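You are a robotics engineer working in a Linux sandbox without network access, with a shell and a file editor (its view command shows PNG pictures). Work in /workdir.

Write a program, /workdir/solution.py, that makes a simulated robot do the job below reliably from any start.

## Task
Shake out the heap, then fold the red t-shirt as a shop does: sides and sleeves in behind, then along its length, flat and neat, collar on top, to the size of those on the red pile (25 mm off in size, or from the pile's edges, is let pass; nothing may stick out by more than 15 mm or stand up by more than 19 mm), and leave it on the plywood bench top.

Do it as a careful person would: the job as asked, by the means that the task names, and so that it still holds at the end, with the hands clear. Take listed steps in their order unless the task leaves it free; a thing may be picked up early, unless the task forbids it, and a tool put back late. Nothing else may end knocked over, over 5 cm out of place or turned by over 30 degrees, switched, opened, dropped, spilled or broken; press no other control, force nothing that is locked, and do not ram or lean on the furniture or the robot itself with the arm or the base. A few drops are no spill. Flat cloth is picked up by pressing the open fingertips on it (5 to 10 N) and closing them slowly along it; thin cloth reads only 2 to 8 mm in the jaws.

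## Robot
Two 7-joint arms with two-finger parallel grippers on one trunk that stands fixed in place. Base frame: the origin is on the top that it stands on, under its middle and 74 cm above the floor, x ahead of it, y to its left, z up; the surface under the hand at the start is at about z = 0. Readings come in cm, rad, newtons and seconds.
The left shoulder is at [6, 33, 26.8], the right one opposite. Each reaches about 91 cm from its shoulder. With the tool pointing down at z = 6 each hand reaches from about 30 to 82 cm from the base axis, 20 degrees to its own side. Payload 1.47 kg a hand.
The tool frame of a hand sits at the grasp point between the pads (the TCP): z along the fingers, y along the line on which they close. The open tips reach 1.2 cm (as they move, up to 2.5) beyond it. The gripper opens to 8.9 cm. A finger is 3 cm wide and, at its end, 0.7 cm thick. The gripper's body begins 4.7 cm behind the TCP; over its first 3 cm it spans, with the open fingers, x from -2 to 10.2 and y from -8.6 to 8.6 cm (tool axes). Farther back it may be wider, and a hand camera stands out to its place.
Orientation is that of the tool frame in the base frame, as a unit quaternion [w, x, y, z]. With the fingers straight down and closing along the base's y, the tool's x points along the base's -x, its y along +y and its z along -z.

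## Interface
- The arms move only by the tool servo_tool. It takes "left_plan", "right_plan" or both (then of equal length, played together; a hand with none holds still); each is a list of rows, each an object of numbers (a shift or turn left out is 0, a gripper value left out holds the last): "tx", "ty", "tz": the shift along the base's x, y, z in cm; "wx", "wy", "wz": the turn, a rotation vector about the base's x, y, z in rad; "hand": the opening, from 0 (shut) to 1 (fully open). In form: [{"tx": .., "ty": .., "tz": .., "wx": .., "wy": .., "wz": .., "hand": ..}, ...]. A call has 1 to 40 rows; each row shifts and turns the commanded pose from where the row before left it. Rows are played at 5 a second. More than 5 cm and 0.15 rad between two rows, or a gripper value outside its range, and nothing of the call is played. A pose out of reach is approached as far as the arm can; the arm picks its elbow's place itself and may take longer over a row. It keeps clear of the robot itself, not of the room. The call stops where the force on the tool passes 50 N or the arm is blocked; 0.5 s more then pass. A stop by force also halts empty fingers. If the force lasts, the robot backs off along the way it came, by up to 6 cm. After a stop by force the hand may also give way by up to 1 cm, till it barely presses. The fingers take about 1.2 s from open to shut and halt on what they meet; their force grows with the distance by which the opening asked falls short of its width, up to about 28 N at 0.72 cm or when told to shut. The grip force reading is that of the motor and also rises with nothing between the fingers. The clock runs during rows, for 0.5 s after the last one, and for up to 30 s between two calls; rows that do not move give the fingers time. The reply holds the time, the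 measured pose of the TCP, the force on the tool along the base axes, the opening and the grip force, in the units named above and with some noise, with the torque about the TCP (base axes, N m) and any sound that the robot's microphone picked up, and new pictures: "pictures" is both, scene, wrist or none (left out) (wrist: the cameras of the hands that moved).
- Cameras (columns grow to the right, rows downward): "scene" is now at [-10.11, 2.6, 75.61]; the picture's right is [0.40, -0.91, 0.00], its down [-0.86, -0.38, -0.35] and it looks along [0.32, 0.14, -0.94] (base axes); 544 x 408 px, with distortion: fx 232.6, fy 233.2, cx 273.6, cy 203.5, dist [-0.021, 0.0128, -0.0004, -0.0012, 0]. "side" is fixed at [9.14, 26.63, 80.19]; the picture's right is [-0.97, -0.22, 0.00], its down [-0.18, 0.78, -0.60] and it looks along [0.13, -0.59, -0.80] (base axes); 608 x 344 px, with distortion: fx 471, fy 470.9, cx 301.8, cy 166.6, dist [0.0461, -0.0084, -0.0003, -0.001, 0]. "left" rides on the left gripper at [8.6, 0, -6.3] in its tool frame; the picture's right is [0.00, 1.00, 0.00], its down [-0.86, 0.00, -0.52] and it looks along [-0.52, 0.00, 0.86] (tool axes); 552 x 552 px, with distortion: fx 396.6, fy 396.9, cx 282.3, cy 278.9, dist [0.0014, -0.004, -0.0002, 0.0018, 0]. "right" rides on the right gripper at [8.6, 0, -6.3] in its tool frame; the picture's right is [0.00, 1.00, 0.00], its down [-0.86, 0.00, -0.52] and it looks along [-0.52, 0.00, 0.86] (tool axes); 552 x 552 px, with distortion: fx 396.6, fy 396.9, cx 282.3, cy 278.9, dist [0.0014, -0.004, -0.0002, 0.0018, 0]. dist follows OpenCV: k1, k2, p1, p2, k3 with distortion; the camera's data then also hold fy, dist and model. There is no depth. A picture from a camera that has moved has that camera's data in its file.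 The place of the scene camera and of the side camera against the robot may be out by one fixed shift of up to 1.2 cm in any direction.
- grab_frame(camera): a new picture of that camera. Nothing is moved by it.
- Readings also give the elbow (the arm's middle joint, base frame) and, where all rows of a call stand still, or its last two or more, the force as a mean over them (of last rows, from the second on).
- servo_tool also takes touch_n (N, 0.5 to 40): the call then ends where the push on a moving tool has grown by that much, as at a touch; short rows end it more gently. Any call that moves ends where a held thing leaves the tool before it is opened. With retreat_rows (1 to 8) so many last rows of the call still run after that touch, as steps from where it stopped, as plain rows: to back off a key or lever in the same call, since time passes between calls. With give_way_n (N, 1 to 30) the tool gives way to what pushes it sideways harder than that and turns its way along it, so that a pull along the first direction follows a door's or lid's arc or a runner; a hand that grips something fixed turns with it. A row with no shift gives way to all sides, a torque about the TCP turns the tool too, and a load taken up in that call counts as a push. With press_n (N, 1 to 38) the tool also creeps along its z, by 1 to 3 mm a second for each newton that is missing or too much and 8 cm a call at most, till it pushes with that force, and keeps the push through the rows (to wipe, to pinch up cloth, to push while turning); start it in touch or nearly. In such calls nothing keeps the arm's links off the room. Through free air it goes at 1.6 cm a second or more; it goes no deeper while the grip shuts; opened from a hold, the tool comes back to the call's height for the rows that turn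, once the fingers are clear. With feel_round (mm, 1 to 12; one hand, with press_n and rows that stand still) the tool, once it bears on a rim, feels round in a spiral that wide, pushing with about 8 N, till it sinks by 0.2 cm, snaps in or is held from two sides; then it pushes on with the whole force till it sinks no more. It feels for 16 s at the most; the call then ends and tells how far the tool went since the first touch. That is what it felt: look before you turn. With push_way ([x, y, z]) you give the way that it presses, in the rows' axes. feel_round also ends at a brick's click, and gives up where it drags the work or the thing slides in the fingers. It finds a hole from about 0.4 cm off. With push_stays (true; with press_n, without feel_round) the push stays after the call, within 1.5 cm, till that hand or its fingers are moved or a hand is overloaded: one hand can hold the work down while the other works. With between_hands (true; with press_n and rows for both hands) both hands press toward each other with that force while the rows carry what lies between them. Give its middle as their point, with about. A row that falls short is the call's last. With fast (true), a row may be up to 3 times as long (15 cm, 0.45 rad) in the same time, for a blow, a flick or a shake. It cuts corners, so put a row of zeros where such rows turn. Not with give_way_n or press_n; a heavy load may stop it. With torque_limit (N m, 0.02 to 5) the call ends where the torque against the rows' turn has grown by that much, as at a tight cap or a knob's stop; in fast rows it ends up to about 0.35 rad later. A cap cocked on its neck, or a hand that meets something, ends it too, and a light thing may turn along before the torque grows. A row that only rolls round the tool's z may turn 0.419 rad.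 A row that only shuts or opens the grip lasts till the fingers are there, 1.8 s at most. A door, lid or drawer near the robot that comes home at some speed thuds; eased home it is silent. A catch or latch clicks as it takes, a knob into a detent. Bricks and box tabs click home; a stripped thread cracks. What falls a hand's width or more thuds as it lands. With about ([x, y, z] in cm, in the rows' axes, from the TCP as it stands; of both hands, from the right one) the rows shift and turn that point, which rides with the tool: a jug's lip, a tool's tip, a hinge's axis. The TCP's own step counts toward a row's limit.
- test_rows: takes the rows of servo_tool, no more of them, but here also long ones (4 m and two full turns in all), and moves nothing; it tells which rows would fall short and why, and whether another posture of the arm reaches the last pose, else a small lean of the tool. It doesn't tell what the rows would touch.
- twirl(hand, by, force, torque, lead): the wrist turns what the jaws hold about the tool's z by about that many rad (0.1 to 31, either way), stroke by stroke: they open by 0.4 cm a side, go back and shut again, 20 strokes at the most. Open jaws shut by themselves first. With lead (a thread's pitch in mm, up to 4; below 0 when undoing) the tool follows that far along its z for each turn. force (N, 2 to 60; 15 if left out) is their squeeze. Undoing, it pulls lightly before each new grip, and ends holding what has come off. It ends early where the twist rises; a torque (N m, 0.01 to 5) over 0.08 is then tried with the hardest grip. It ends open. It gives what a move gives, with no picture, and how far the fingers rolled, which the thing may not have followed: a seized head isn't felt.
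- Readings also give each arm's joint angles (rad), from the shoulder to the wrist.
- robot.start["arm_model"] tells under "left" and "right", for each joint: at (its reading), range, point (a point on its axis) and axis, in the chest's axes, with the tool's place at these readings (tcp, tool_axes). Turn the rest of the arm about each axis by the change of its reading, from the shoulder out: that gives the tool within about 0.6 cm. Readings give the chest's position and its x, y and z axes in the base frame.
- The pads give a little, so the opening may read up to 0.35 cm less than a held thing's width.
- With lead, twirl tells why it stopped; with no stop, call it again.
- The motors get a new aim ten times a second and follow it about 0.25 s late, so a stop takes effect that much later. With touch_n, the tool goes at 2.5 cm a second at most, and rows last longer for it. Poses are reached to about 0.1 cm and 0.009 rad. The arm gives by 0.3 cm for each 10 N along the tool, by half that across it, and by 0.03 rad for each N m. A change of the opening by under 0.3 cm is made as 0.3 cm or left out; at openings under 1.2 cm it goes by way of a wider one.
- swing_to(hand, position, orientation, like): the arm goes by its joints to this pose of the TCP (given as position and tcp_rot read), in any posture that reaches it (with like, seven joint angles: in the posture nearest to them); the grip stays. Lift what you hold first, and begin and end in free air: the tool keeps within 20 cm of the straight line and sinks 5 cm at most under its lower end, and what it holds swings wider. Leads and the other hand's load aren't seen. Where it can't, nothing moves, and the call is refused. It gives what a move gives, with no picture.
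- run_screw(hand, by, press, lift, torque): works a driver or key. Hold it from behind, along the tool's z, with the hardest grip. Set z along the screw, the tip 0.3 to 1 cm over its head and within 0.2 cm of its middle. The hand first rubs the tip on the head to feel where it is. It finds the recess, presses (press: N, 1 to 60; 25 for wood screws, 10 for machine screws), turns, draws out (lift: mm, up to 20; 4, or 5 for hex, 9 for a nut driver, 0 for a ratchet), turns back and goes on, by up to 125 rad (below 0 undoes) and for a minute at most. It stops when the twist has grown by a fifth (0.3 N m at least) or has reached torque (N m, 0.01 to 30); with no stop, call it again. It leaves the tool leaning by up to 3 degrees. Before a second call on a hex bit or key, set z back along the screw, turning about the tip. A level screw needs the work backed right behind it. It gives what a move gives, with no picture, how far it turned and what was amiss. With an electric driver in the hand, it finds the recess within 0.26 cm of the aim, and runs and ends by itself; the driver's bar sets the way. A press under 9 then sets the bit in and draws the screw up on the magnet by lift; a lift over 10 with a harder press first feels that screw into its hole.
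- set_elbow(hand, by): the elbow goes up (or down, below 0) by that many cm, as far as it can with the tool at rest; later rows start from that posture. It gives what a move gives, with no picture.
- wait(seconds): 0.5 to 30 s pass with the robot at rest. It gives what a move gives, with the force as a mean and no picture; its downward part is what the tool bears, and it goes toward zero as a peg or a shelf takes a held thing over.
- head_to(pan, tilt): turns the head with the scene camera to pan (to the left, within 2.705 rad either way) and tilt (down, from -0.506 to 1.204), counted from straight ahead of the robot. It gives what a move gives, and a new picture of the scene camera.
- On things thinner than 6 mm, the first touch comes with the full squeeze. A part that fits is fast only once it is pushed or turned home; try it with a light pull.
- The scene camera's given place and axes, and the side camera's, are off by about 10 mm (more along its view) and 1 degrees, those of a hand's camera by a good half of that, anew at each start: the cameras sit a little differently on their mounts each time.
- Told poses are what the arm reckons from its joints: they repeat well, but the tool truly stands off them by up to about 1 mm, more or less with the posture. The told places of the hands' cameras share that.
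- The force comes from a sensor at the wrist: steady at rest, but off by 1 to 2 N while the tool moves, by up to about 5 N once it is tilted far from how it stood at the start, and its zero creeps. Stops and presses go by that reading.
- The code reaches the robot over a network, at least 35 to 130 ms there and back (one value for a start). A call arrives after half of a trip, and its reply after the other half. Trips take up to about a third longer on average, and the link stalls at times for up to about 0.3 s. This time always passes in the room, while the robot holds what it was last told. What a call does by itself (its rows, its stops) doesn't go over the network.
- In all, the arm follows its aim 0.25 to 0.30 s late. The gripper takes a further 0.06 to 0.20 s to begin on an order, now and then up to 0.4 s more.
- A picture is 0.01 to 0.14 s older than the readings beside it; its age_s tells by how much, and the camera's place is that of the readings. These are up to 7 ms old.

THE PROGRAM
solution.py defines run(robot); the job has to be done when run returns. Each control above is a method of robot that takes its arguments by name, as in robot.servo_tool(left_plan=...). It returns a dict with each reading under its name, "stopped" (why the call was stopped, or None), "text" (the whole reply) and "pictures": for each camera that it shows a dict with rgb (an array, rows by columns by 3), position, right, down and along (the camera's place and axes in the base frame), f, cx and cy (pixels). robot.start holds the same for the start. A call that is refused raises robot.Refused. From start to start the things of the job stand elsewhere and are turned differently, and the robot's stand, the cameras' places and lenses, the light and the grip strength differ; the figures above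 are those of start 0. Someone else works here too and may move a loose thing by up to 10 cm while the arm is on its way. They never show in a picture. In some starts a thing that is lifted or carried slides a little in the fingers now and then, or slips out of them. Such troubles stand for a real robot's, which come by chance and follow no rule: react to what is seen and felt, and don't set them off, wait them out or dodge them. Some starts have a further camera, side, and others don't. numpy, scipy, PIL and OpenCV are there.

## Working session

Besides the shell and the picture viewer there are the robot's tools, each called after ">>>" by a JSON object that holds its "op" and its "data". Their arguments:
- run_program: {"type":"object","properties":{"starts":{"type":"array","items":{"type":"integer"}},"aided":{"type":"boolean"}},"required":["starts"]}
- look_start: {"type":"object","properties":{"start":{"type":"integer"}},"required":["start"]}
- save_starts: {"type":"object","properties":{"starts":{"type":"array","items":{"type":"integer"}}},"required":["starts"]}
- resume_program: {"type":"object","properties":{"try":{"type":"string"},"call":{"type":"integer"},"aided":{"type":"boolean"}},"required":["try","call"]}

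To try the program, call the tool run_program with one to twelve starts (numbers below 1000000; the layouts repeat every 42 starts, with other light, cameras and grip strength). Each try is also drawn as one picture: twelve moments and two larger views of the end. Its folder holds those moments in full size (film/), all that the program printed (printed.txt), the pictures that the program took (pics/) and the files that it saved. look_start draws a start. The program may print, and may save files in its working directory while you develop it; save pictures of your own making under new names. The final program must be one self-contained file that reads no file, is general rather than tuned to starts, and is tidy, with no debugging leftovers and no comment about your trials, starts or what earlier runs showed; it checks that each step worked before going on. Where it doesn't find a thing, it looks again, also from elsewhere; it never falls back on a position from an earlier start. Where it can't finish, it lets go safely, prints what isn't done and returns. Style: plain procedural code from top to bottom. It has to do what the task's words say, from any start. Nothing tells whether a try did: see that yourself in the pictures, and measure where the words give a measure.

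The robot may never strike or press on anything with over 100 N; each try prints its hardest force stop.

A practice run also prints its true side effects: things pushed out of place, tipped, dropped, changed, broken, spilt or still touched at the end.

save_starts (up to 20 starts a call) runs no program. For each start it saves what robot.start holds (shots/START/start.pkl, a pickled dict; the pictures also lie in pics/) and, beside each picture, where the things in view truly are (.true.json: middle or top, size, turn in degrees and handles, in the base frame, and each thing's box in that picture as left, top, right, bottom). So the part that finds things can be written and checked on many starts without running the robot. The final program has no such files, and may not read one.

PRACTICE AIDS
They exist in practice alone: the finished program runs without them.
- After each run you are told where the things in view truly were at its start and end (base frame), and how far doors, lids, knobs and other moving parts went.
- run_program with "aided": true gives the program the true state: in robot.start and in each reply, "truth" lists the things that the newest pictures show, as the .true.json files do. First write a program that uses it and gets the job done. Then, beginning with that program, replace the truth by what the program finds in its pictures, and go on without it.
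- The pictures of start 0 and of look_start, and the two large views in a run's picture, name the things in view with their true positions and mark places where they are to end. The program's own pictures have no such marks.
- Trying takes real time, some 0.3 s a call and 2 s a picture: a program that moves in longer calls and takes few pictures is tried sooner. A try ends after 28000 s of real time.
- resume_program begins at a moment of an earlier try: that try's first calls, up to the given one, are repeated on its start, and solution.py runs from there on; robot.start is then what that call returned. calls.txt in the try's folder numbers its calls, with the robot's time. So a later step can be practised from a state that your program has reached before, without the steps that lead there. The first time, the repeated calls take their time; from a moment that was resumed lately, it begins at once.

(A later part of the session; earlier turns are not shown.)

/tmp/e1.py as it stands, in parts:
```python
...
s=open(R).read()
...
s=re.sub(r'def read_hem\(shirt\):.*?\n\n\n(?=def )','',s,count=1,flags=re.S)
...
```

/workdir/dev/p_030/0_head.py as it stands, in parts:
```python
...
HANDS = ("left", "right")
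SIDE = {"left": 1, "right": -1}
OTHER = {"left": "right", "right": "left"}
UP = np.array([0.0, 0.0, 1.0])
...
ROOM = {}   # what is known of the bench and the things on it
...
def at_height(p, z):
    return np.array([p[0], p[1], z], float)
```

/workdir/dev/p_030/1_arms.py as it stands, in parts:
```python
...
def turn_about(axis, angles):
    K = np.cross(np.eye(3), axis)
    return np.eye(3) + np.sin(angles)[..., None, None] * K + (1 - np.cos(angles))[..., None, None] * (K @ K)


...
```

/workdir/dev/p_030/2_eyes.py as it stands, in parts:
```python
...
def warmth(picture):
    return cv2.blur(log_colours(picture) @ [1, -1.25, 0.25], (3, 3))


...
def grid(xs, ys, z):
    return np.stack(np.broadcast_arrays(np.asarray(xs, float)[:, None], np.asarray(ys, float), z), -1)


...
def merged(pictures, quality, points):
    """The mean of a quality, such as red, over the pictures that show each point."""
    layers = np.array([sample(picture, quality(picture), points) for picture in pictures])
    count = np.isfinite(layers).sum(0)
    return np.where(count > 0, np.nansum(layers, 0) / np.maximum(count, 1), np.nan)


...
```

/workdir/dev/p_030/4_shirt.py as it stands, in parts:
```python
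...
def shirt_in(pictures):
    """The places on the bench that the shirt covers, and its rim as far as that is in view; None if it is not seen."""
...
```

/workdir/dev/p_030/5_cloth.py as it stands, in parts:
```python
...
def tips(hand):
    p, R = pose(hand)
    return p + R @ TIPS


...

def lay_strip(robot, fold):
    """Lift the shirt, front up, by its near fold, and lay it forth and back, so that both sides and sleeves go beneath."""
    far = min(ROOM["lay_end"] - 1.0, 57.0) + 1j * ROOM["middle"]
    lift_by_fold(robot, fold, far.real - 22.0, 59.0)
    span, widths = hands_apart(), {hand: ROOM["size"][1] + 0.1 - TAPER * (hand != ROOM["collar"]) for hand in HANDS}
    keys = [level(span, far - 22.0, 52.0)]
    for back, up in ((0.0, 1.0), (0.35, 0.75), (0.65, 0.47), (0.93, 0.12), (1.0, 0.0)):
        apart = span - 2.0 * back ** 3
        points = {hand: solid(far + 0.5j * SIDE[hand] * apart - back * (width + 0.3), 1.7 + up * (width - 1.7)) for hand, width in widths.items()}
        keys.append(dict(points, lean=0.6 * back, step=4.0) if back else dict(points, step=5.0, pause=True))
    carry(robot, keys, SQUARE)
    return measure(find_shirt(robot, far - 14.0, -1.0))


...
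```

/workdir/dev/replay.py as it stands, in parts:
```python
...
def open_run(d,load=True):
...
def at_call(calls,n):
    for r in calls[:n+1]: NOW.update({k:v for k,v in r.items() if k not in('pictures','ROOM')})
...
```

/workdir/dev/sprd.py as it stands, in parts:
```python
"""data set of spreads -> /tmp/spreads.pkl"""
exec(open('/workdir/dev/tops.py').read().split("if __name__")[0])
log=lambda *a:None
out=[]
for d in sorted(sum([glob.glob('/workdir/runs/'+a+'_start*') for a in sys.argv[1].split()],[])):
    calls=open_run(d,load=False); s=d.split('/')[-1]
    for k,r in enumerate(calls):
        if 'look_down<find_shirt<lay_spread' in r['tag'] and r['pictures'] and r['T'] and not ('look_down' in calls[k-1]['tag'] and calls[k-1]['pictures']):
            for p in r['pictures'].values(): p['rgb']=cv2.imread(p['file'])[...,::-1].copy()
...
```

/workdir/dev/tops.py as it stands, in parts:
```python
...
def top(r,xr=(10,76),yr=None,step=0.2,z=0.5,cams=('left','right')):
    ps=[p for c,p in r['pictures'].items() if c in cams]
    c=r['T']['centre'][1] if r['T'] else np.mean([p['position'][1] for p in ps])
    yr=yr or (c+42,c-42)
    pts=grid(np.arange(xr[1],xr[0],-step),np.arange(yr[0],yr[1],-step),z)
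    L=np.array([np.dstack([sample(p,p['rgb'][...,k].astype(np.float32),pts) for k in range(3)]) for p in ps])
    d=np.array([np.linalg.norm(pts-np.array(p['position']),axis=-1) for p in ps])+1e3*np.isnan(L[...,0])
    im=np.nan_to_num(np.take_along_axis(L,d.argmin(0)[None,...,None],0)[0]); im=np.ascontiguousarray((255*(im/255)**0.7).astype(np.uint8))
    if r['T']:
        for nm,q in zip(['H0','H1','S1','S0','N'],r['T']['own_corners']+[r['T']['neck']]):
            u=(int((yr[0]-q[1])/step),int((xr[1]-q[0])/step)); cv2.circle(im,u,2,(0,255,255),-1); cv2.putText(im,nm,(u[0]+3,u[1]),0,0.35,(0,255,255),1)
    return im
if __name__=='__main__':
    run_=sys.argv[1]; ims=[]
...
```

View /workdir/dev/t.png

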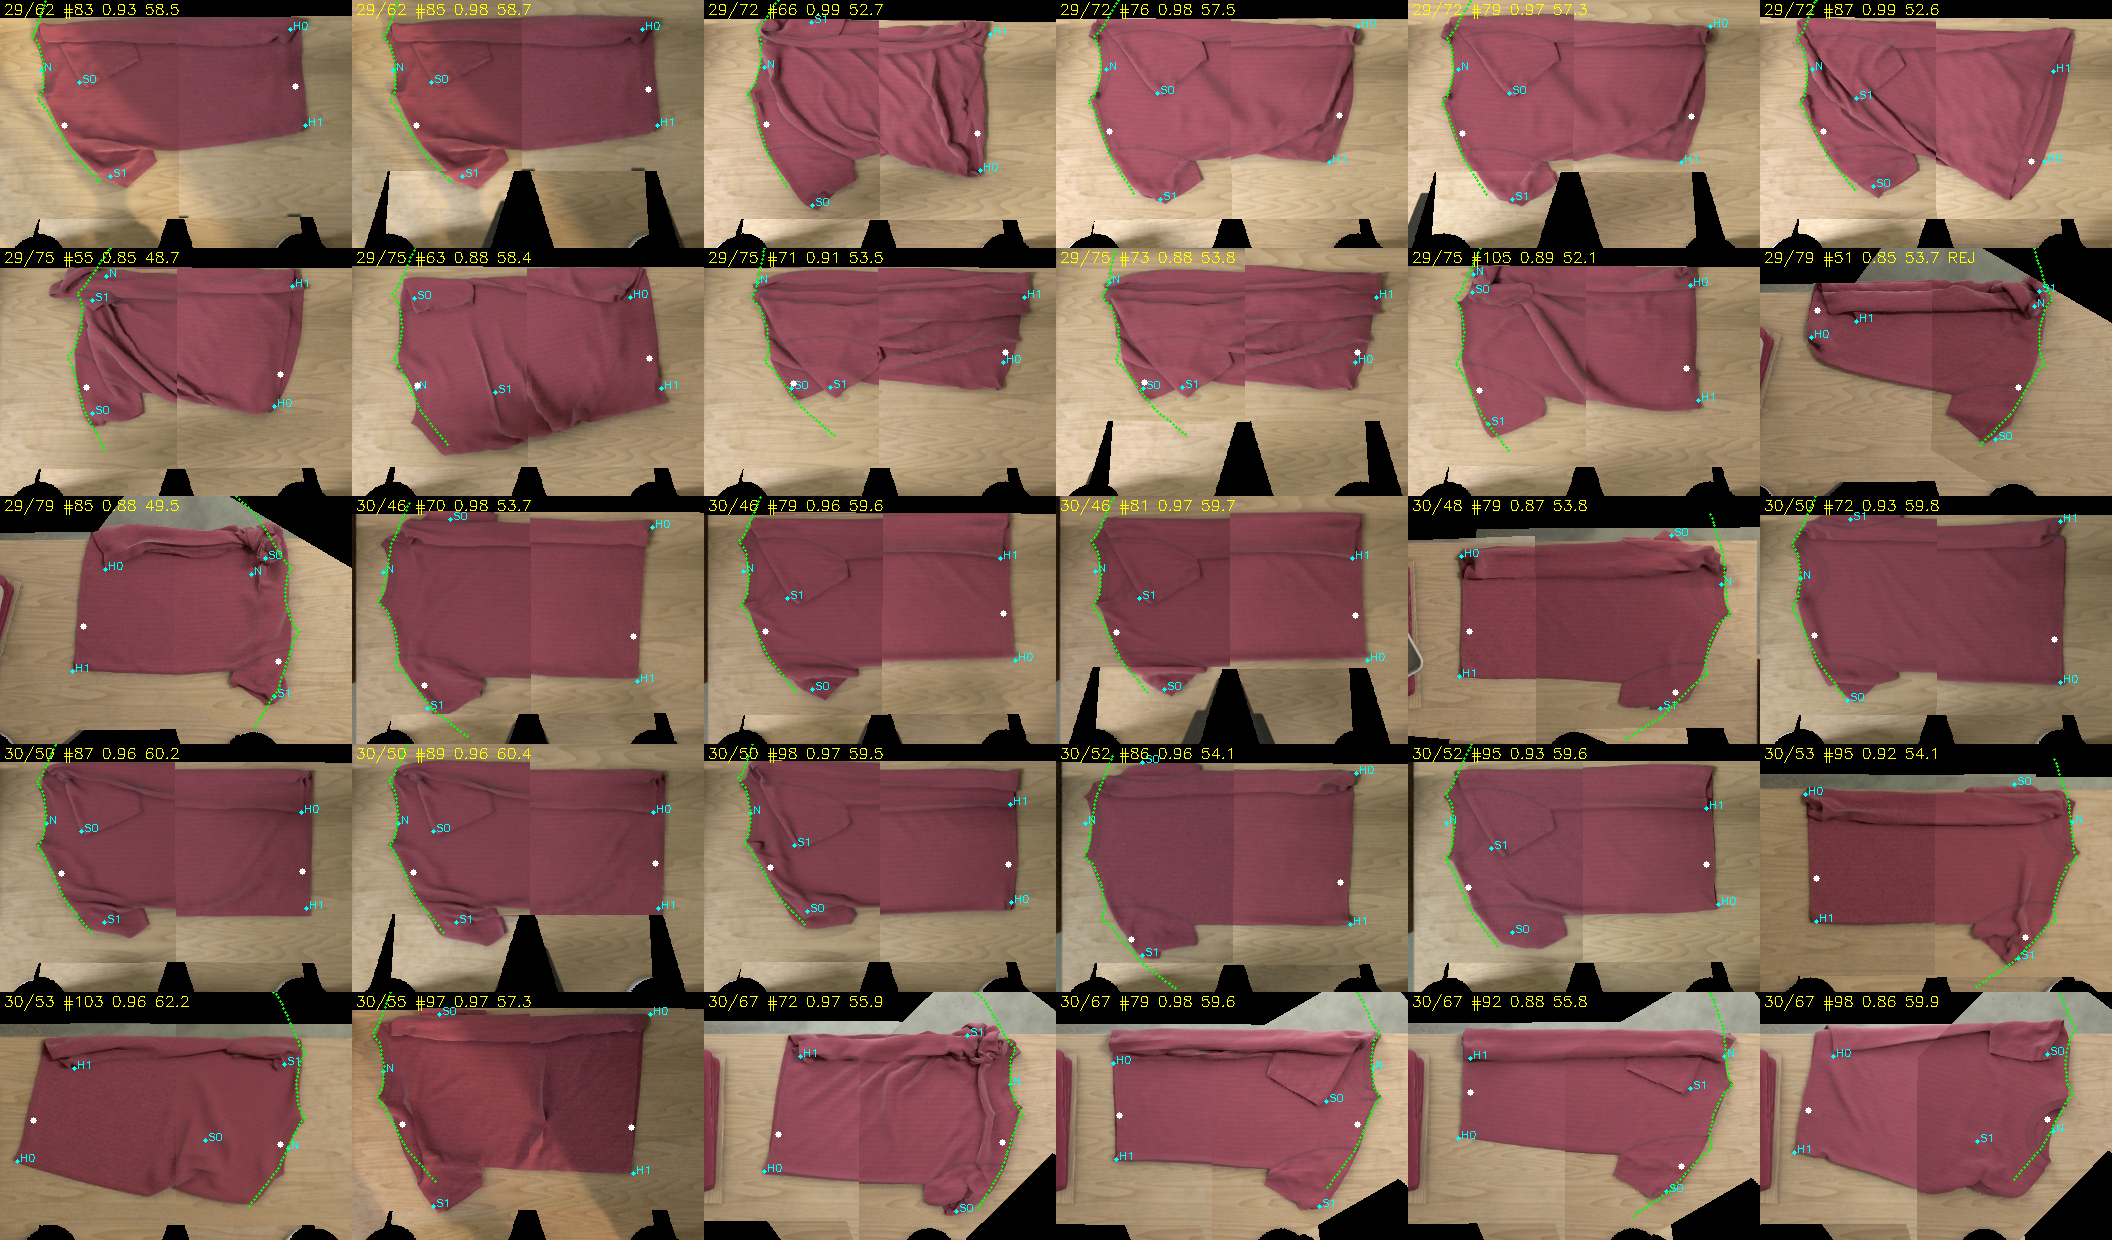

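```bash
cd /workdir; export OPENBLAS_NUM_THREADS=1; cat > dev/wid.py <<'E'
exec(open('/workdir/dev/tops.py').read().split("if __name__")[0])
log=lambda *a:None
for d in sorted(sum([glob.glob('/workdir/runs/'+a+'_start*') for a in sys.argv[1].split()],[])):
    calls=open_run(d,load=False); s=d.split('/')[-1]
    for k,r in enumerate(calls):
        m=re.search('look_down<find_shirt<(lay_strip|fold_length|pat_flat)',r['tag'])
        if m and r['pictures'] and r['T'] and not ('look_down' in calls[k-1]['tag'] and calls[k-1]['pictures']):
            for p in r['pictures'].values(): p['rgb']=cv2.imread(p['file'])[...,::-1].copy()
            ROOM.update(r['ROOM']); c=np.array(r['T']['corners']); sz=sorted(np.linalg.norm((c-np.roll(c,1,0))[:2,:2],axis=1))
            txt=f"{s[1:3]}/{s[9:]} #{k} {m[1]} size {np.round(ROOM['size'],1)} truebox {np.round(sz,1)} top {r['T']['top_z']}"
            if m[1]=='lay_strip':
                j=max(j for j in range(k) if 'carry<lay_strip' in calls[j]['tag']); at_call(calls,j); e={h:tips(h) for h in HANDS}
                at_call(calls,k); sh=shirt_in([p for c,p in r['pictures'].items() if c in HANDS]); P=sh['places']; side=SIDE[ROOM['collar']]
                ys=np.percentile(side*P.imag,[0.2,99.8]); far=min(ROOM['lay_end']-1,57)
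                cut=[P[abs(side*P.imag-y)<0.5].real for y in (ys[1]-12,ys[1]-25,ys[1]-40,ys[1]-52,ys[0]+4)]
                txt+=f"\n     hands x {e[ROOM['collar']][0]-far:.1f} {e[OTHER[ROOM['collar']]][0]-far:.1f} near {[round(x.min()-far,1) for x in cut]} far {[round(x.max()-far,1) for x in cut]} w {[round(np.ptp(x),1) for x in cut]}".replace('np.float64','')
            print(txt)
E
python3 dev/wid.py '028 029 030'
```

```text
28/7 #72 lay_strip size [37.  28.7] truebox [25.8 63.5] top 3.0
     hands x -29.0 -27.0 near [(-30.8), (-30.0), (-29.5), (-28.8), (-28.8)] far [(-1.0), (-0.5), (-0.5), (-1.5), (-1.8)] w [(29.8), (29.5), (29.0), (27.2), (27.0)]
28/7 #76 fold_length size [37.  28.7] truebox [25.1 33.2] top 5.0
28/7 #104 pat_flat size [37.  28.7] truebox [25.4 32.6] top 3.9
29/62 #75 lay_strip size [37.7 28.6] truebox [24.6 63.6] top 3.2
     hands x -29.1 -27.0 near [(-30.5), (-29.8), (-29.8), (-29.8), (-29.2)] far [(-1.2), (-0.8), (-0.5), (0.2), (0.8)] w [(29.2), (29.0), (29.2), (30.0), (30.0)]
30/46 #90 lay_strip size [36.8 28. ] truebox [26.7 64.1] top 2.8
     hands x -28.4 -26.4 near [(-30.8), (-29.5), (-29.2), (-29.0), (-29.0)] far [(-1.8), (-1.2), (-0.5), (0.0), (0.2)] w [(29.0), (28.2), (28.8), (29.0), (29.2)]
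30/46 #95 fold_length size [36.8 28. ] truebox [27.1 33.8] top 4.1
30/46 #108 pat_flat size [36.8 28. ] truebox [27.2 32.7] top 3.4
30/48 #86 lay_strip size [36.9 28.3] truebox [28.1 63. ] top 3.8
     hands x -28.7 -26.8 near [(-29.2), (-27.8), (-27.2), (-28.2), (-29.0)] far [(-2.5), (-2.2), (-1.5), (-2.0), (-0.8)] w [(26.8), (25.5), (25.8), (26.2), (28.2)]
30/48 #91 fold_length size [36.9 28.3] truebox [26.8 31.4] top 4.5
30/48 #118 pat_flat size [36.9 28.3] truebox [26.5 32.8] top 3.6
30/50 #80 lay_strip size [36.8 28.4] truebox [22.4 63.2] top 3.6
     hands x -28.9 -26.8 near [(-32.0), (-31.2), (-31.0), (-31.0), (-31.5)] far [(-1.2), (-0.5), (0.0), (0.5), (-0.2)] w [(30.8), (30.8), (31.0), (31.5), (31.2)]
30/50 #106 lay_strip size [36.8 28.4] truebox [25.6 63.8] top 3.0
     hands x -28.9 -26.8 near [(-32.0), (-31.2), (-30.8), (-30.8), (-31.2)] far [(-0.8), (-0.2), (0.0), (0.5), (-0.2)] w [(31.2), (31.0), (30.8), (31.2), (31.0)]
30/52 #105 lay_strip size [37.4 28.8] truebox [25.7 63.2] top 2.8
     hands x -29.2 -27.2 near [(-31.5), (-30.2), (-30.2), (-30.2), (-29.5)] far [(-3.5), (-2.5), (-1.8), (-0.8), (-0.2)] w [(28.0), (27.8), (28.5), (29.5), (29.2)]
30/52 #110 fold_length size [37.4 28.8] truebox [27.3 33.4] top 4.6
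30/52 #137 pat_flat size [37.4 28.8] truebox [27.7 33.1] top 3.7
30/67 #86 lay_strip size [36.9 28.1] truebox [30.4 64.1] top 3.2
     hands x -28.6 -26.6 near [(-30.8), (-29.5), (-29.0), (-29.0), (-28.8)] far [(-0.8), (-0.5), (-0.2), (0.2), (1.8)] w [(30.0), (29.0), (28.8), (29.2), (30.5)]
30/67 #105 lay_strip size [36.9 28.1] truebox [29.8 51.9] top 3.9
     hands x -28.6 -26.5 near [(-29.5), (-29.0), (-28.5), (-28.5), (-28.8)] far [(2.8), (-1.8), (0.2), (1.0), (-14.2)] w [(32.2), (27.2), (28.8), (29.5), (14.5)]
```

```bash
cd /workdir; export OPENBLAS_NUM_THREADS=1; STEP=0.2 TAG='lay_strip|fold_length|pat_flat' COLS=4 python3 dev/spr.py 030 '46 48 52'
```

```text
(no output)
```

View /workdir/dev/t.png

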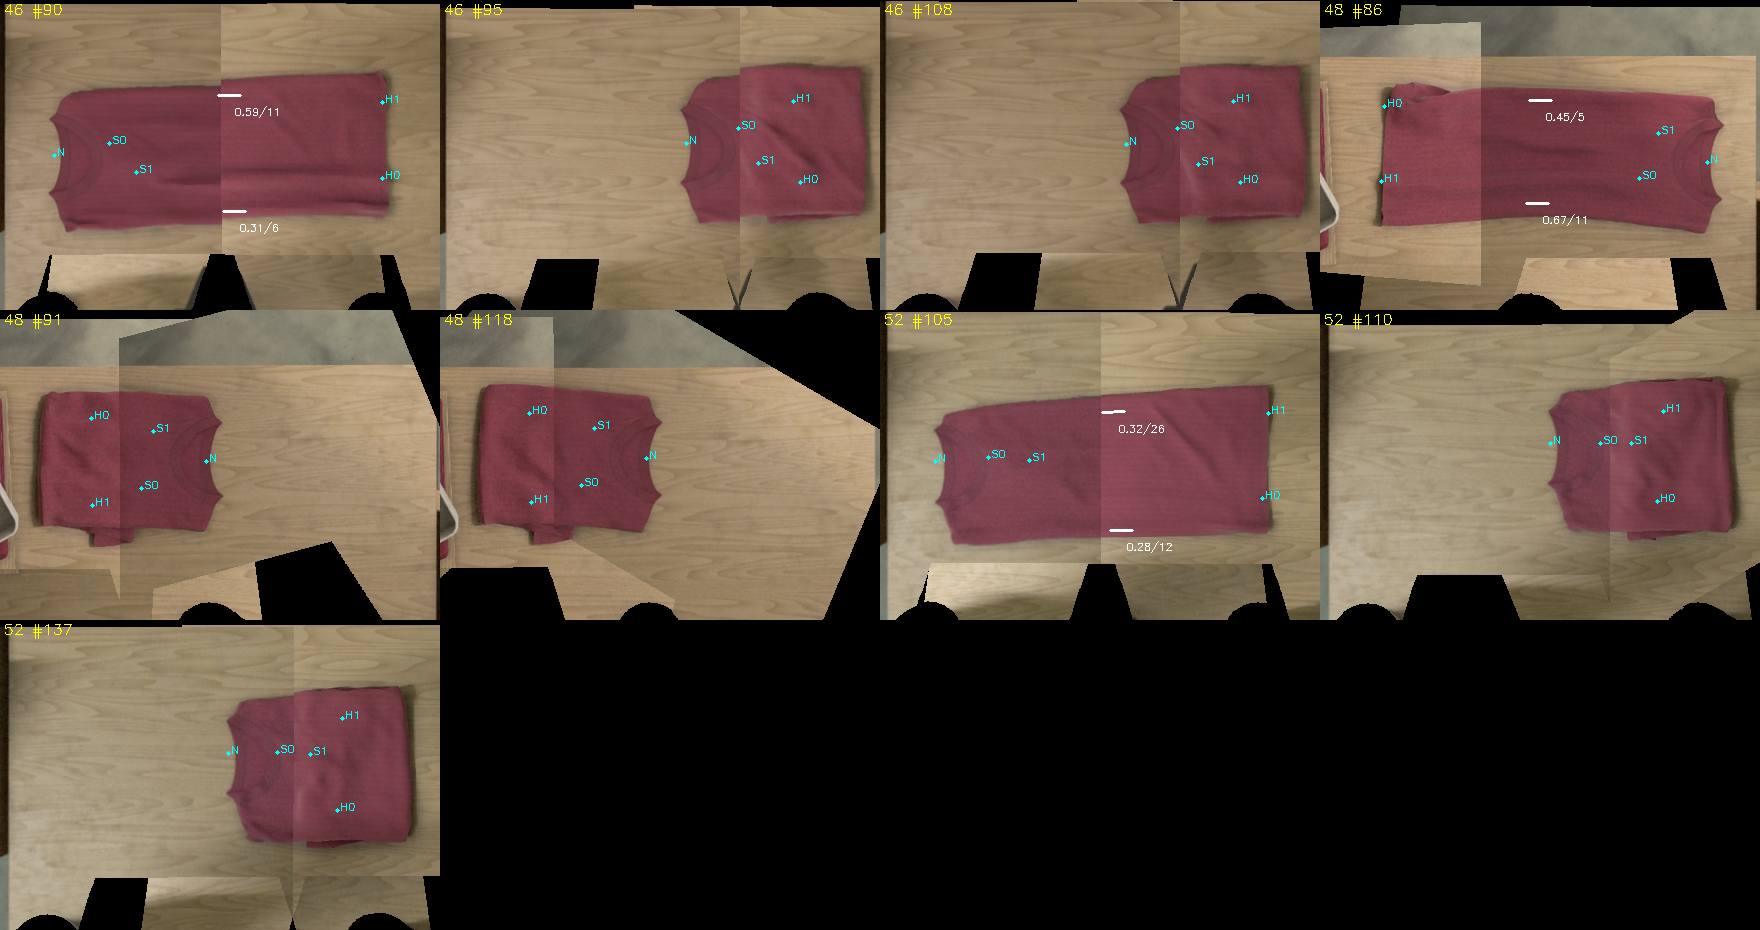

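```bash
cd /workdir; export OPENBLAS_NUM_THREADS=1; grep -H "length fold" runs/02[6-9]_*/log.txt runs/030_*/log.txt | cut -c1-120; grep -h "  work" runs/030_*/log.txt | cut -c1-200; cat dev/relief.py; sed -n '/length fold/,/measured/p' runs/030_start48/log.txt | cut -c1-220
```

```text
runs/028_start7/log.txt:  length fold left (41.9-4.6j) 34.1 10.9
runs/030_start46/log.txt:  length fold left (41.9-3.9j) 37.2 7.8
runs/030_start48/log.txt:  length fold left (40.9-34.9j) 34.5 10.5
runs/030_start52/log.txt:  length fold left (40.9-5.1j) 33.0 12.0
  work {'free': [-36.2, 40.5], 'size': [38.2, 29.3], 'middle': 0.6, 'lay_end': 59.5, 'last': [-35.2, -34.0]}
  work {'free': [-45.7, 45.3], 'size': [37.3, 28.7], 'middle': -1.5, 'lay_end': 63.0, 'last': [-44.7, -29.5]}
  work {'free': [-47.8, 39.5], 'size': [37.3, 28.9], 'middle': -1.5, 'lay_end': 63.0, 'last': [-46.8, -37.6]}
  work {'free': [-50.4, 40.5], 'size': [37.3, 28.4], 'middle': -1.5, 'lay_end': 63.0, 'last': [-49.4, -26.4]}
  work {'free': [-46.7, 38.5], 'size': [36.8, 28.0], 'middle': -1.5, 'lay_end': 63.0, 'last': [-45.7, -41.1]}
  work {'free': [-76.0, 1.6], 'size': [36.9, 28.3], 'middle': -35.2, 'lay_end': 57.0, 'last': [-0.4, 0.6]}
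  work {'free': [-47.1, 39.0], 'size': [36.8, 28.4], 'middle': -1.5, 'lay_end': 63.0, 'last': [-46.1, -37.3]}
  work {'free': [-47.2, 44.5], 'size': [37.4, 28.8], 'middle': -1.5, 'lay_end': 63.0, 'last': [-46.2, -35.5]}
  work {'free': [-42.5, 44.3], 'size': [37.2, 28.3], 'middle': 1.5, 'lay_end': 57.0, 'last': [33.7, 43.3]}
  work {'free': [-45.4, 40.5], 'size': [37.6, 28.8], 'middle': -1.5, 'lay_end': 63.0, 'last': [-44.4, -35.5]}
  work {'free': [-48.4, 40.0], 'size': [37.2, 28.6], 'middle': -1.5, 'lay_end': 63.0, 'last': [-47.4, -37.1]}
  work {'free': [-65.0, 16.1], 'size': [36.9, 28.1], 'middle': -20.8, 'lay_end': 57.5, 'last': [-2.5, 15.1]}
"""python3 dev/relief.py RUN_startS ... : height maps of each feel_out"""
import sys
_args=sys.argv[1:]; sys.argv=sys.argv[:1]; __name__='x'
exec(open('/workdir/dev/tops.py').read())
log=lambda *a:None
ims=[]
for d in _args:
    calls=open_run(d); ns=[r['n'] for r in calls if ('feel_out' in r['tag'] or 'relief' in r['tag']) and r['pictures']]
    K=int(os.environ.get('K',4))
    for i in range(0,len(ns),K):
        m=[r['n'] for r in calls[:ns[i]] if 'look_down' in r['tag'] and r['pictures']][-1]
        at_call(calls,m); f=measure(shirt_in([p for c,p in calls[m]['pictures'].items() if c in HANDS]))
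        if i==0 or os.environ.get('ALL'): ims.append(cv2.resize(label(top(calls[m],xr=(f['middle'].real-22,f['middle'].real+22),yr=(f['middle'].imag+26,f['middle'].imag-26),step=0.1),d),(416,352)))
        ps=[p for n in ns[i:i+K] for c,p in calls[n]['pictures'].items() if c in HANDS]
        pl,h=relief(ps,f); H,o,Q=DEV['relief']; T=calls[ns[i+K-1]]['T']
        print(d,ns[i],'true',T and T['top_z'],'pct',np.percentile(h,[10,25,50,75,90,99,100]).round(1),'Q',np.median(Q[o<-2]).round(2))
        im=cv2.applyColorMap(np.clip(H/5*255,0,255).astype(np.uint8),cv2.COLORMAP_TURBO)[...,::-1].copy(); im[abs(o+1.8)<.25]=255
        im=im.swapaxes(0,1)[:,::-1] if f['along'].imag>0 else im.swapaxes(0,1)[::-1]
        ims.append(label(cv2.resize(np.ascontiguousarray(im),(416,352),interpolation=0),f'#{ns[i]}'))
sheet(ims,int(os.environ.get('COLS',5)))
  length fold left (40.9-34.9j) 34.5 10.5
#87 [ 4029 cpu 14.2] 280.3 12rows pinch<fold_length<fold_shirt  WARN {'l clash': 5.6, 'r clash': 5.6} 
    l [30.66, -34.58, 3.38] F [0.3, 0.2, -0.1] w 3.44/0.0 q [1.0, 1.2, 0.7, 0.9, -0.9, 1.2, 1.6] el [19, 7, 33] off 6 tilt 13
    r [51.84, -35.22, 3.08] F [0.3, 0.9, 2.3] w 3.52/0.1 q [0.1, 0.3, -0.2, 2.3, 0.1, 0.6, -0.1] el [20, -32, 53] off 1 tilt 0
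#88 [ 4124 cpu 14.3] 286.5 4rows pinch<fold_length<fold_shirt  WARN {'l clash': 2.3, 'r clash': 2.3} 
    l [30.73, -34.73, 3.09] F [-0.02, 1.29, 6.53] w 0.67/11.1 q [1.0, 1.2, 0.7, 0.9, -0.9, 1.2, 1.6] el [19, 7, 33] off 6 tilt 13
    r [51.99, -35.25, 2.94] F [-0.17, -0.04, 6.45] w 0.45/4.9 q [0.1, 0.3, -0.1, 2.3, 0.1, 0.5, -0.1] el [20, -32, 53] off 1 tilt 0
#89 [ 4157 cpu 14.3] 288.2 3rows pinch<fold_length<fold_shirt  WARN {'l clash': 2.2, 'r clash': 2.2} 
    l [30.76, -34.78, 3.08] F [-0.04, 0.83, 7.11] w 0.61/27.9 q [1.0, 1.2, 0.7, 0.9, -0.9, 1.2, 1.6] el [19, 7, 33] off 5 tilt 13
    r [51.99, -35.26, 2.94] F [0.12, -0.1, 7.04] w 0.29/27.7 q [0.1, 0.3, -0.1, 2.3, 0.1, 0.5, -0.1] el [20, -32, 53] off 1 tilt 0
#90 [ 4246 cpu 14.5] 291.5 13rows carry<fold_length<fold_shirt   
      yawed [0, 0] fingers [[0.2, 0.4], [-0.2, 0.4]] jaws [-88, 88]
    l [30.99, -0.96, 4.12] F [0.1, -0.2, 2.9] w 0.48/27.7 q [0.3, 0.5, 0.9, 2.2, -0.9, 1.1, 1.7] el [21, 24, 51] off 10 tilt 26
    r [53.79, -1.55, 4.25] F [0.3, -0.1, 1.4] w 0.24/28.3 q [0.3, 0.6, 0.1, 1.8, 0.5, 0.9, 0.1] el [26, -26, 47] off 2 tilt 26
    T [[50.2, -9.5, 0.1], [33.0, -9.7, 0.1], [47.8, -21.9, 1.6], [36.4, -19.6, 0.2]] neck [41.8, -32.5, 0.5] open 0.28 top 4.3 box [[54.5, -31.5, 0.9], [54.8, 0.1, 1.3], [29.1, 0.6, 0.1], [27.7, -31.4, 0.1]] 
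#91 [ 4274 cpu 14.6] 294.8 13rows look_down<find_shirt<fold_length<fold_shirt  WARN {'l basket/12': 1.4} 
    l [34.51, 4.97, 59.05] F [0.2, 0.5, -0.3] w 3.47/0.0 q [0.0, -0.2, 0.7, 1.2, -0.1, 1.9, 0.7] el [4, 30, 56] off 3 tilt 20
    r [34.73, -36.26, 59.0] F [-0.3, 0.2, -0.3] w 3.55/0.1 q [0.1, -0.6, -0.2, 1.5, 0.0, 1.8, -0.3] el [-5, -35, 54] off 5 tilt 20
    T [[50.2, -9.6, 0.2], [33.0, -9.7, 0.1], [47.8, -22.0, 1.2], [36.4, -19.6, 0.1]] neck [41.8, -32.5, 0.5] open 0.28 top 4.5 box [[54.5, -31.6, 0.9], [55.3, -0.2, 0.8], [28.9, 0.7, 2.3], [27.7, -31.4, 0.1]] 
  measured {'middle': (41.9-16.8j), 'along': (-0.02-1j), 'length': 35.7, 'width': 27.1, 'beyond': 3.7, 'collar': 0.98, 'rib': 2.5, 'creases': 10.399999618530273} taper -1.7 neck (16.1+0.4j) spreads [[-15.0, -0.6, 1.3, 2.
```

```bash
cd /workdir; export OPENBLAS_NUM_THREADS=1; python3 dev/relief.py 030_start52 | tail -5
```

```text
030_start52 112 true 4.6 pct [0.6 1.3 2.2 3.5 3.9 4.5 4.5] Q 3.35
030_start52 119 true 3.7 pct [0.4 1.  2.  2.7 3.  3.5 5.4] Q 3.38
030_start52 126 true 3.6 pct [0.6 1.2 2.  2.7 3.  3.5 3.6] Q 3.35
030_start52 133 true 3.7 pct [0.6 1.1 1.8 2.5 2.9 3.3 3.5] Q 3.35
```

View /workdir/dev/t.png

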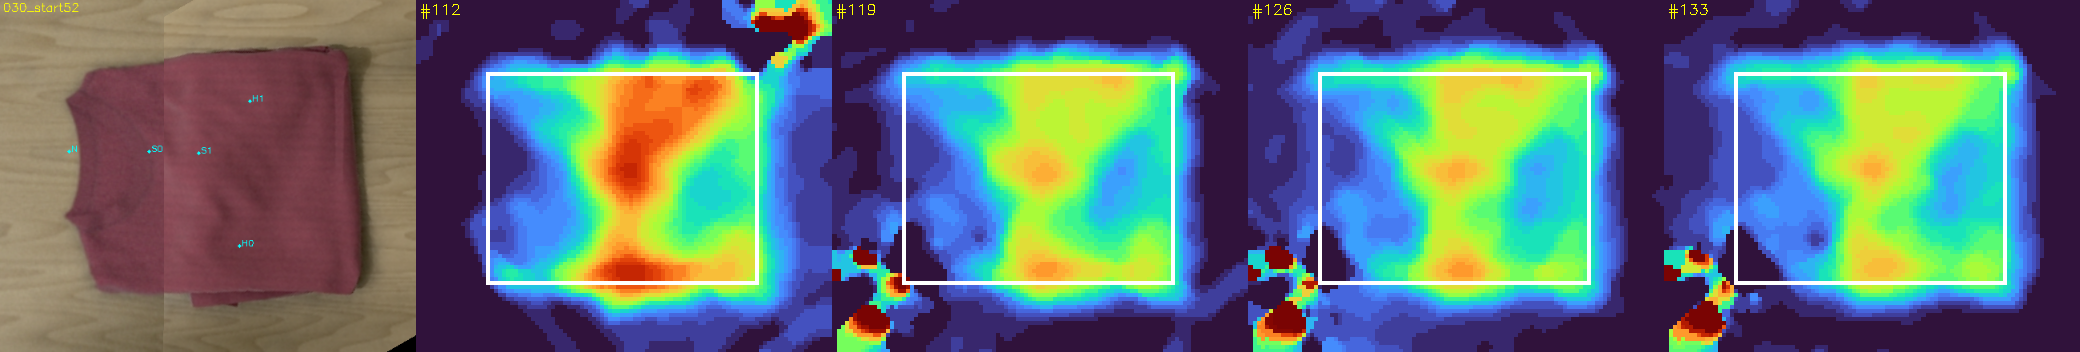

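```bash
cd /workdir; export OPENBLAS_NUM_THREADS=1; cat > dev/bsk.py <<'E'
exec(open('/workdir/dev/replay.py').read())
import time
log=lambda *a:None
BASKET=np.array([30.0,23.0,8.5])
def coolness(picture):
    if 'cool' not in picture: picture['cool']=np.clip((ROOM["wood"][picture["name"]] - warmth(picture)) / 0.11, -0.3, 1.0)
    return picture['cool']
def fit(pictures,near):
    size = np.round(BASKET[1::-1] / 0.5).astype(int); finds=[]
    for level, turn in product(np.r_[0.0, 3.0:ROOM["pile"]["top"] + 3.0:1.2], np.radians(np.arange(-90, 90, 3))):
        R = turn_about(UP, turn)
        points = at_height(near, level) + grid(np.arange(-28, 28, 0.5), np.arange(-26, 26, 0.5), BASKET[2]) @ R.T
        layer = np.nan_to_num(merged(pictures, coolness, points) - 0.5)
        sums = [cv2.boxFilter(layer, -1, (size + more).tolist(), normalize=False, borderType=cv2.BORDER_CONSTANT) for more in (-6, 0, 6)]
        score = (2 * sums[1] - sums[0] - sums[2]) / (6 * size.sum())
        finds.append((score.max(), points.reshape(-1, 3)[score.argmax()] - BASKET[2] * UP, turn))
    return max(finds, key=lambda find: find[0]),finds
rng=np.random.default_rng(0)
for d in sorted(sum([glob.glob('/workdir/runs/'+a+'_start*') for a in sys.argv[1].split()],[])):
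    calls=open_run(d,load=False); s=d.split('/')[-1]
    ks=[k for k,r in enumerate(calls) if 'find_basket' in r['tag'] and r['pictures']]
    for a,b in list(zip(ks[::2],ks[1::2]))[:4]:
        ps=[p for k in (a,b) for p in calls[k]['pictures'].values()]
        for p in ps: p['rgb']=cv2.imread(p['file'])[...,::-1].copy()
        at_call(calls,b); T=next((t for t in calls[b].get('truth',[]) if t['name'].startswith('washing')),None)
        if not T: continue
        t=time.time(); (sc,foot,turn),finds=fit(ps,np.array(T['centre'])+rng.normal(0,3,3))
        dt=lambda u:(np.degrees(u)-T['yaw']+90)%180-90
        print(s[1:3]+'/'+s[9:],b,round(sc,2),'alt',round(max(f[0] for f in finds if abs(dt(f[2]))>20),2),(foot-T['centre']+[0,0,4.3]).round(1),round(dt(turn)),end=' | ')
    print(round(time.time()-t,1))
E
python3 dev/bsk.py '029 030'
```

```text
29/103 21 0.88 alt 0.43 [1.1 0.4 0.7] 1 | 29/103 85 0.86 alt 0.42 [1.2 0.3 0.7] 1 | 0.8
29/107 12 0.74 alt 0.39 [ 0.1 -0.9  0. ] 1 | 29/107 21 0.82 alt 0.42 [0.1 0.8 0.8] 1 | 29/107 73 0.73 alt 0.35 [-0.5  0.3  0.8] 1 | 29/107 85 0.87 alt 0.49 [ 0.2 -1.1 -0.2] 1 | 0.7
29/43 21 0.96 alt 0.46 [0.9 0.1 0.7] 0 | 29/43 82 0.93 alt 0.46 [ 1.  -0.2  0.7] 0 | 29/43 90 0.85 alt 0.52 [1.1 0.5 0.9] -1 | 0.8
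29/49 13 0.74 alt 0.41 [0.5 0.7 0. ] -1 | 29/49 22 0.9 alt 0.51 [ 0.  -0.7 -0.5] -1 | 29/49 93 0.91 alt 0.48 [-0.8 -0.2  0.7] -1 | 29/49 103 0.92 alt 0.52 [ 0.4  0.5 -0.6] -1 | 0.8
29/51 12 0.7 alt 0.36 [1.  0.7 0. ] 1 | 29/51 21 0.84 alt 0.47 [0.  0.3 0.7] 1 | 29/51 84 0.86 alt 0.49 [ 0.1 -0.1  0.7] 1 | 29/51 94 0.94 alt 0.48 [ 1.2  0.7 -0.4] -2 | 0.9
29/54 21 0.82 alt 0.45 [-0.1 -0.   0.7] 0 | 29/54 80 0.76 alt 0.46 [0.1 0.2 0.7] 0 | 1.0
29/58 21 0.93 alt 0.49 [-0.4  0.7 -0.5] 0 | 29/58 82 0.92 alt 0.47 [-0.2  0.6 -0.5] 0 | 0.6
29/59 21 0.83 alt 0.47 [ 0.9 -0.6  0.7] 0 | 29/59 86 0.78 alt 0.46 [ 1.  -0.8  0.7] 0 | 29/59 96 0.85 alt 0.55 [ 1.4 -0.3 -0.5] 1 | 0.7
29/62 21 0.8 alt 0.42 [ 1.   0.6 -0.5] 2 | 29/62 88 0.8 alt 0.4 [ 0.2 -0.4 -0.5] 2 | 0.6
29/72 13 0.7 alt 0.39 [0.9 1.6 0. ] 1 | 29/72 22 0.86 alt 0.45 [ 0.3  0.7 -1.7] 2 | 29/72 92 0.83 alt 0.43 [ 0.4  1.  -1.7] 2 | 29/72 102 0.85 alt 0.45 [ 0.8  1.3 -0.6] 1 | 0.6
29/75 13 0.76 alt 0.38 [-0.8  1.4  0. ] 0 | 29/75 22 0.85 alt 0.46 [ 0.   0.6 -0.5] -2 | 29/75 109 0.85 alt 0.44 [ 0.   0.3 -0.5] 1 | 29/75 118 0.92 alt 0.52 [-0.6  1.1 -0.5] 0 | 0.9
29/79 21 0.85 alt 0.46 [ 0.2  0.2 -0.5] 0 | 29/79 89 0.85 alt 0.47 [ 0.2  0.1 -0.5] 0 | 0.7
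30/101 21 0.74 alt 0.46 [-0.3  0.5 -0.4] -2 | 30/101 93 0.74 alt 0.46 [-0.1  0.3 -0.4] -2 | 30/101 104 0.85 alt 0.5 [ 0.7 -0.2 -0.3] 1 | 0.5
30/42 12 0.75 alt 0.4 [0.1 0.9 0. ] -1 | 30/42 21 0.97 alt 0.47 [ 1.3 -0.3  0.8] -1 | 30/42 95 0.97 alt 0.45 [ 0.6 -0.9  0.8] -1 | 0.8
30/44 22 0.8 alt 0.45 [ 0.2  0.3 -0.5] 0 | 30/44 72 0.83 alt 0.44 [ 0.3  0.5 -0.5] 0 | 0.7
30/45 31 0.92 alt 0.46 [ 0.2  0.5 -0.4] 1 | 0.7
30/46 12 0.78 alt 0.39 [-0.2 -0.4  0. ] 0 | 30/46 21 0.84 alt 0.46 [ 1.1 -0.  -0.4] 1 | 30/46 111 0.83 alt 0.45 [ 0.6 -0.8 -0.4] 1 | 30/46 121 0.78 alt 0.41 [-0.4 -0.5  0. ] 0 | 0.7
30/48 21 0.95 alt 0.49 [-0.   0.1 -0.5] 0 | 30/48 121 0.99 alt 0.49 [-0.2  0.1 -0.5] 0 | 0.8
30/50 21 0.92 alt 0.51 [-0.3  0.9  0.7] 0 | 30/50 110 0.87 alt 0.5 [-0.   1.   0.7] 0 | 30/50 120 0.97 alt 0.54 [ 0.7 -0.1 -1.1] 0 | 0.8
30/52 22 0.87 alt 0.45 [ 0.8  0.1 -0.4] 0 | 30/52 141 0.88 alt 0.44 [ 0.3  0.1 -0.4] 0 | 30/52 151 0.78 alt 0.39 [ 0.1 -0.9  0. ] 0 | 0.9
30/53 21 0.9 alt 0.47 [-0.4  0.6 -0.5] 1 | 30/53 107 0.89 alt 0.48 [-0.4  0.6 -0.5] 1 | 1.1
30/55 22 0.88 alt 0.46 [ 0.3  0.7 -0.5] -1 | 30/55 101 0.91 alt 0.48 [ 0.5  0.3 -0.5] -1 | 30/55 109 0.87 alt 0.45 [ 0.3  1.  -0.5] -1 | 0.8
30/56 12 0.79 alt 0.4 [0.3 0.7 0. ] 2 | 30/56 21 0.92 alt 0.45 [0.8 0.3 0.9] 1 | 30/56 92 0.89 alt 0.44 [0.8 0.4 0.9] 1 | 30/56 101 0.93 alt 0.49 [-0.2  0.6 -0.4] 1 | 1.4
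30/67 12 0.71 alt 0.39 [-0.  -0.3  0. ] 1 | 30/67 21 0.92 alt 0.52 [0.9 0.  0.7] 1 | 30/67 108 0.87 alt 0.52 [1.  0.6 0.7] 1 | 1.1
```

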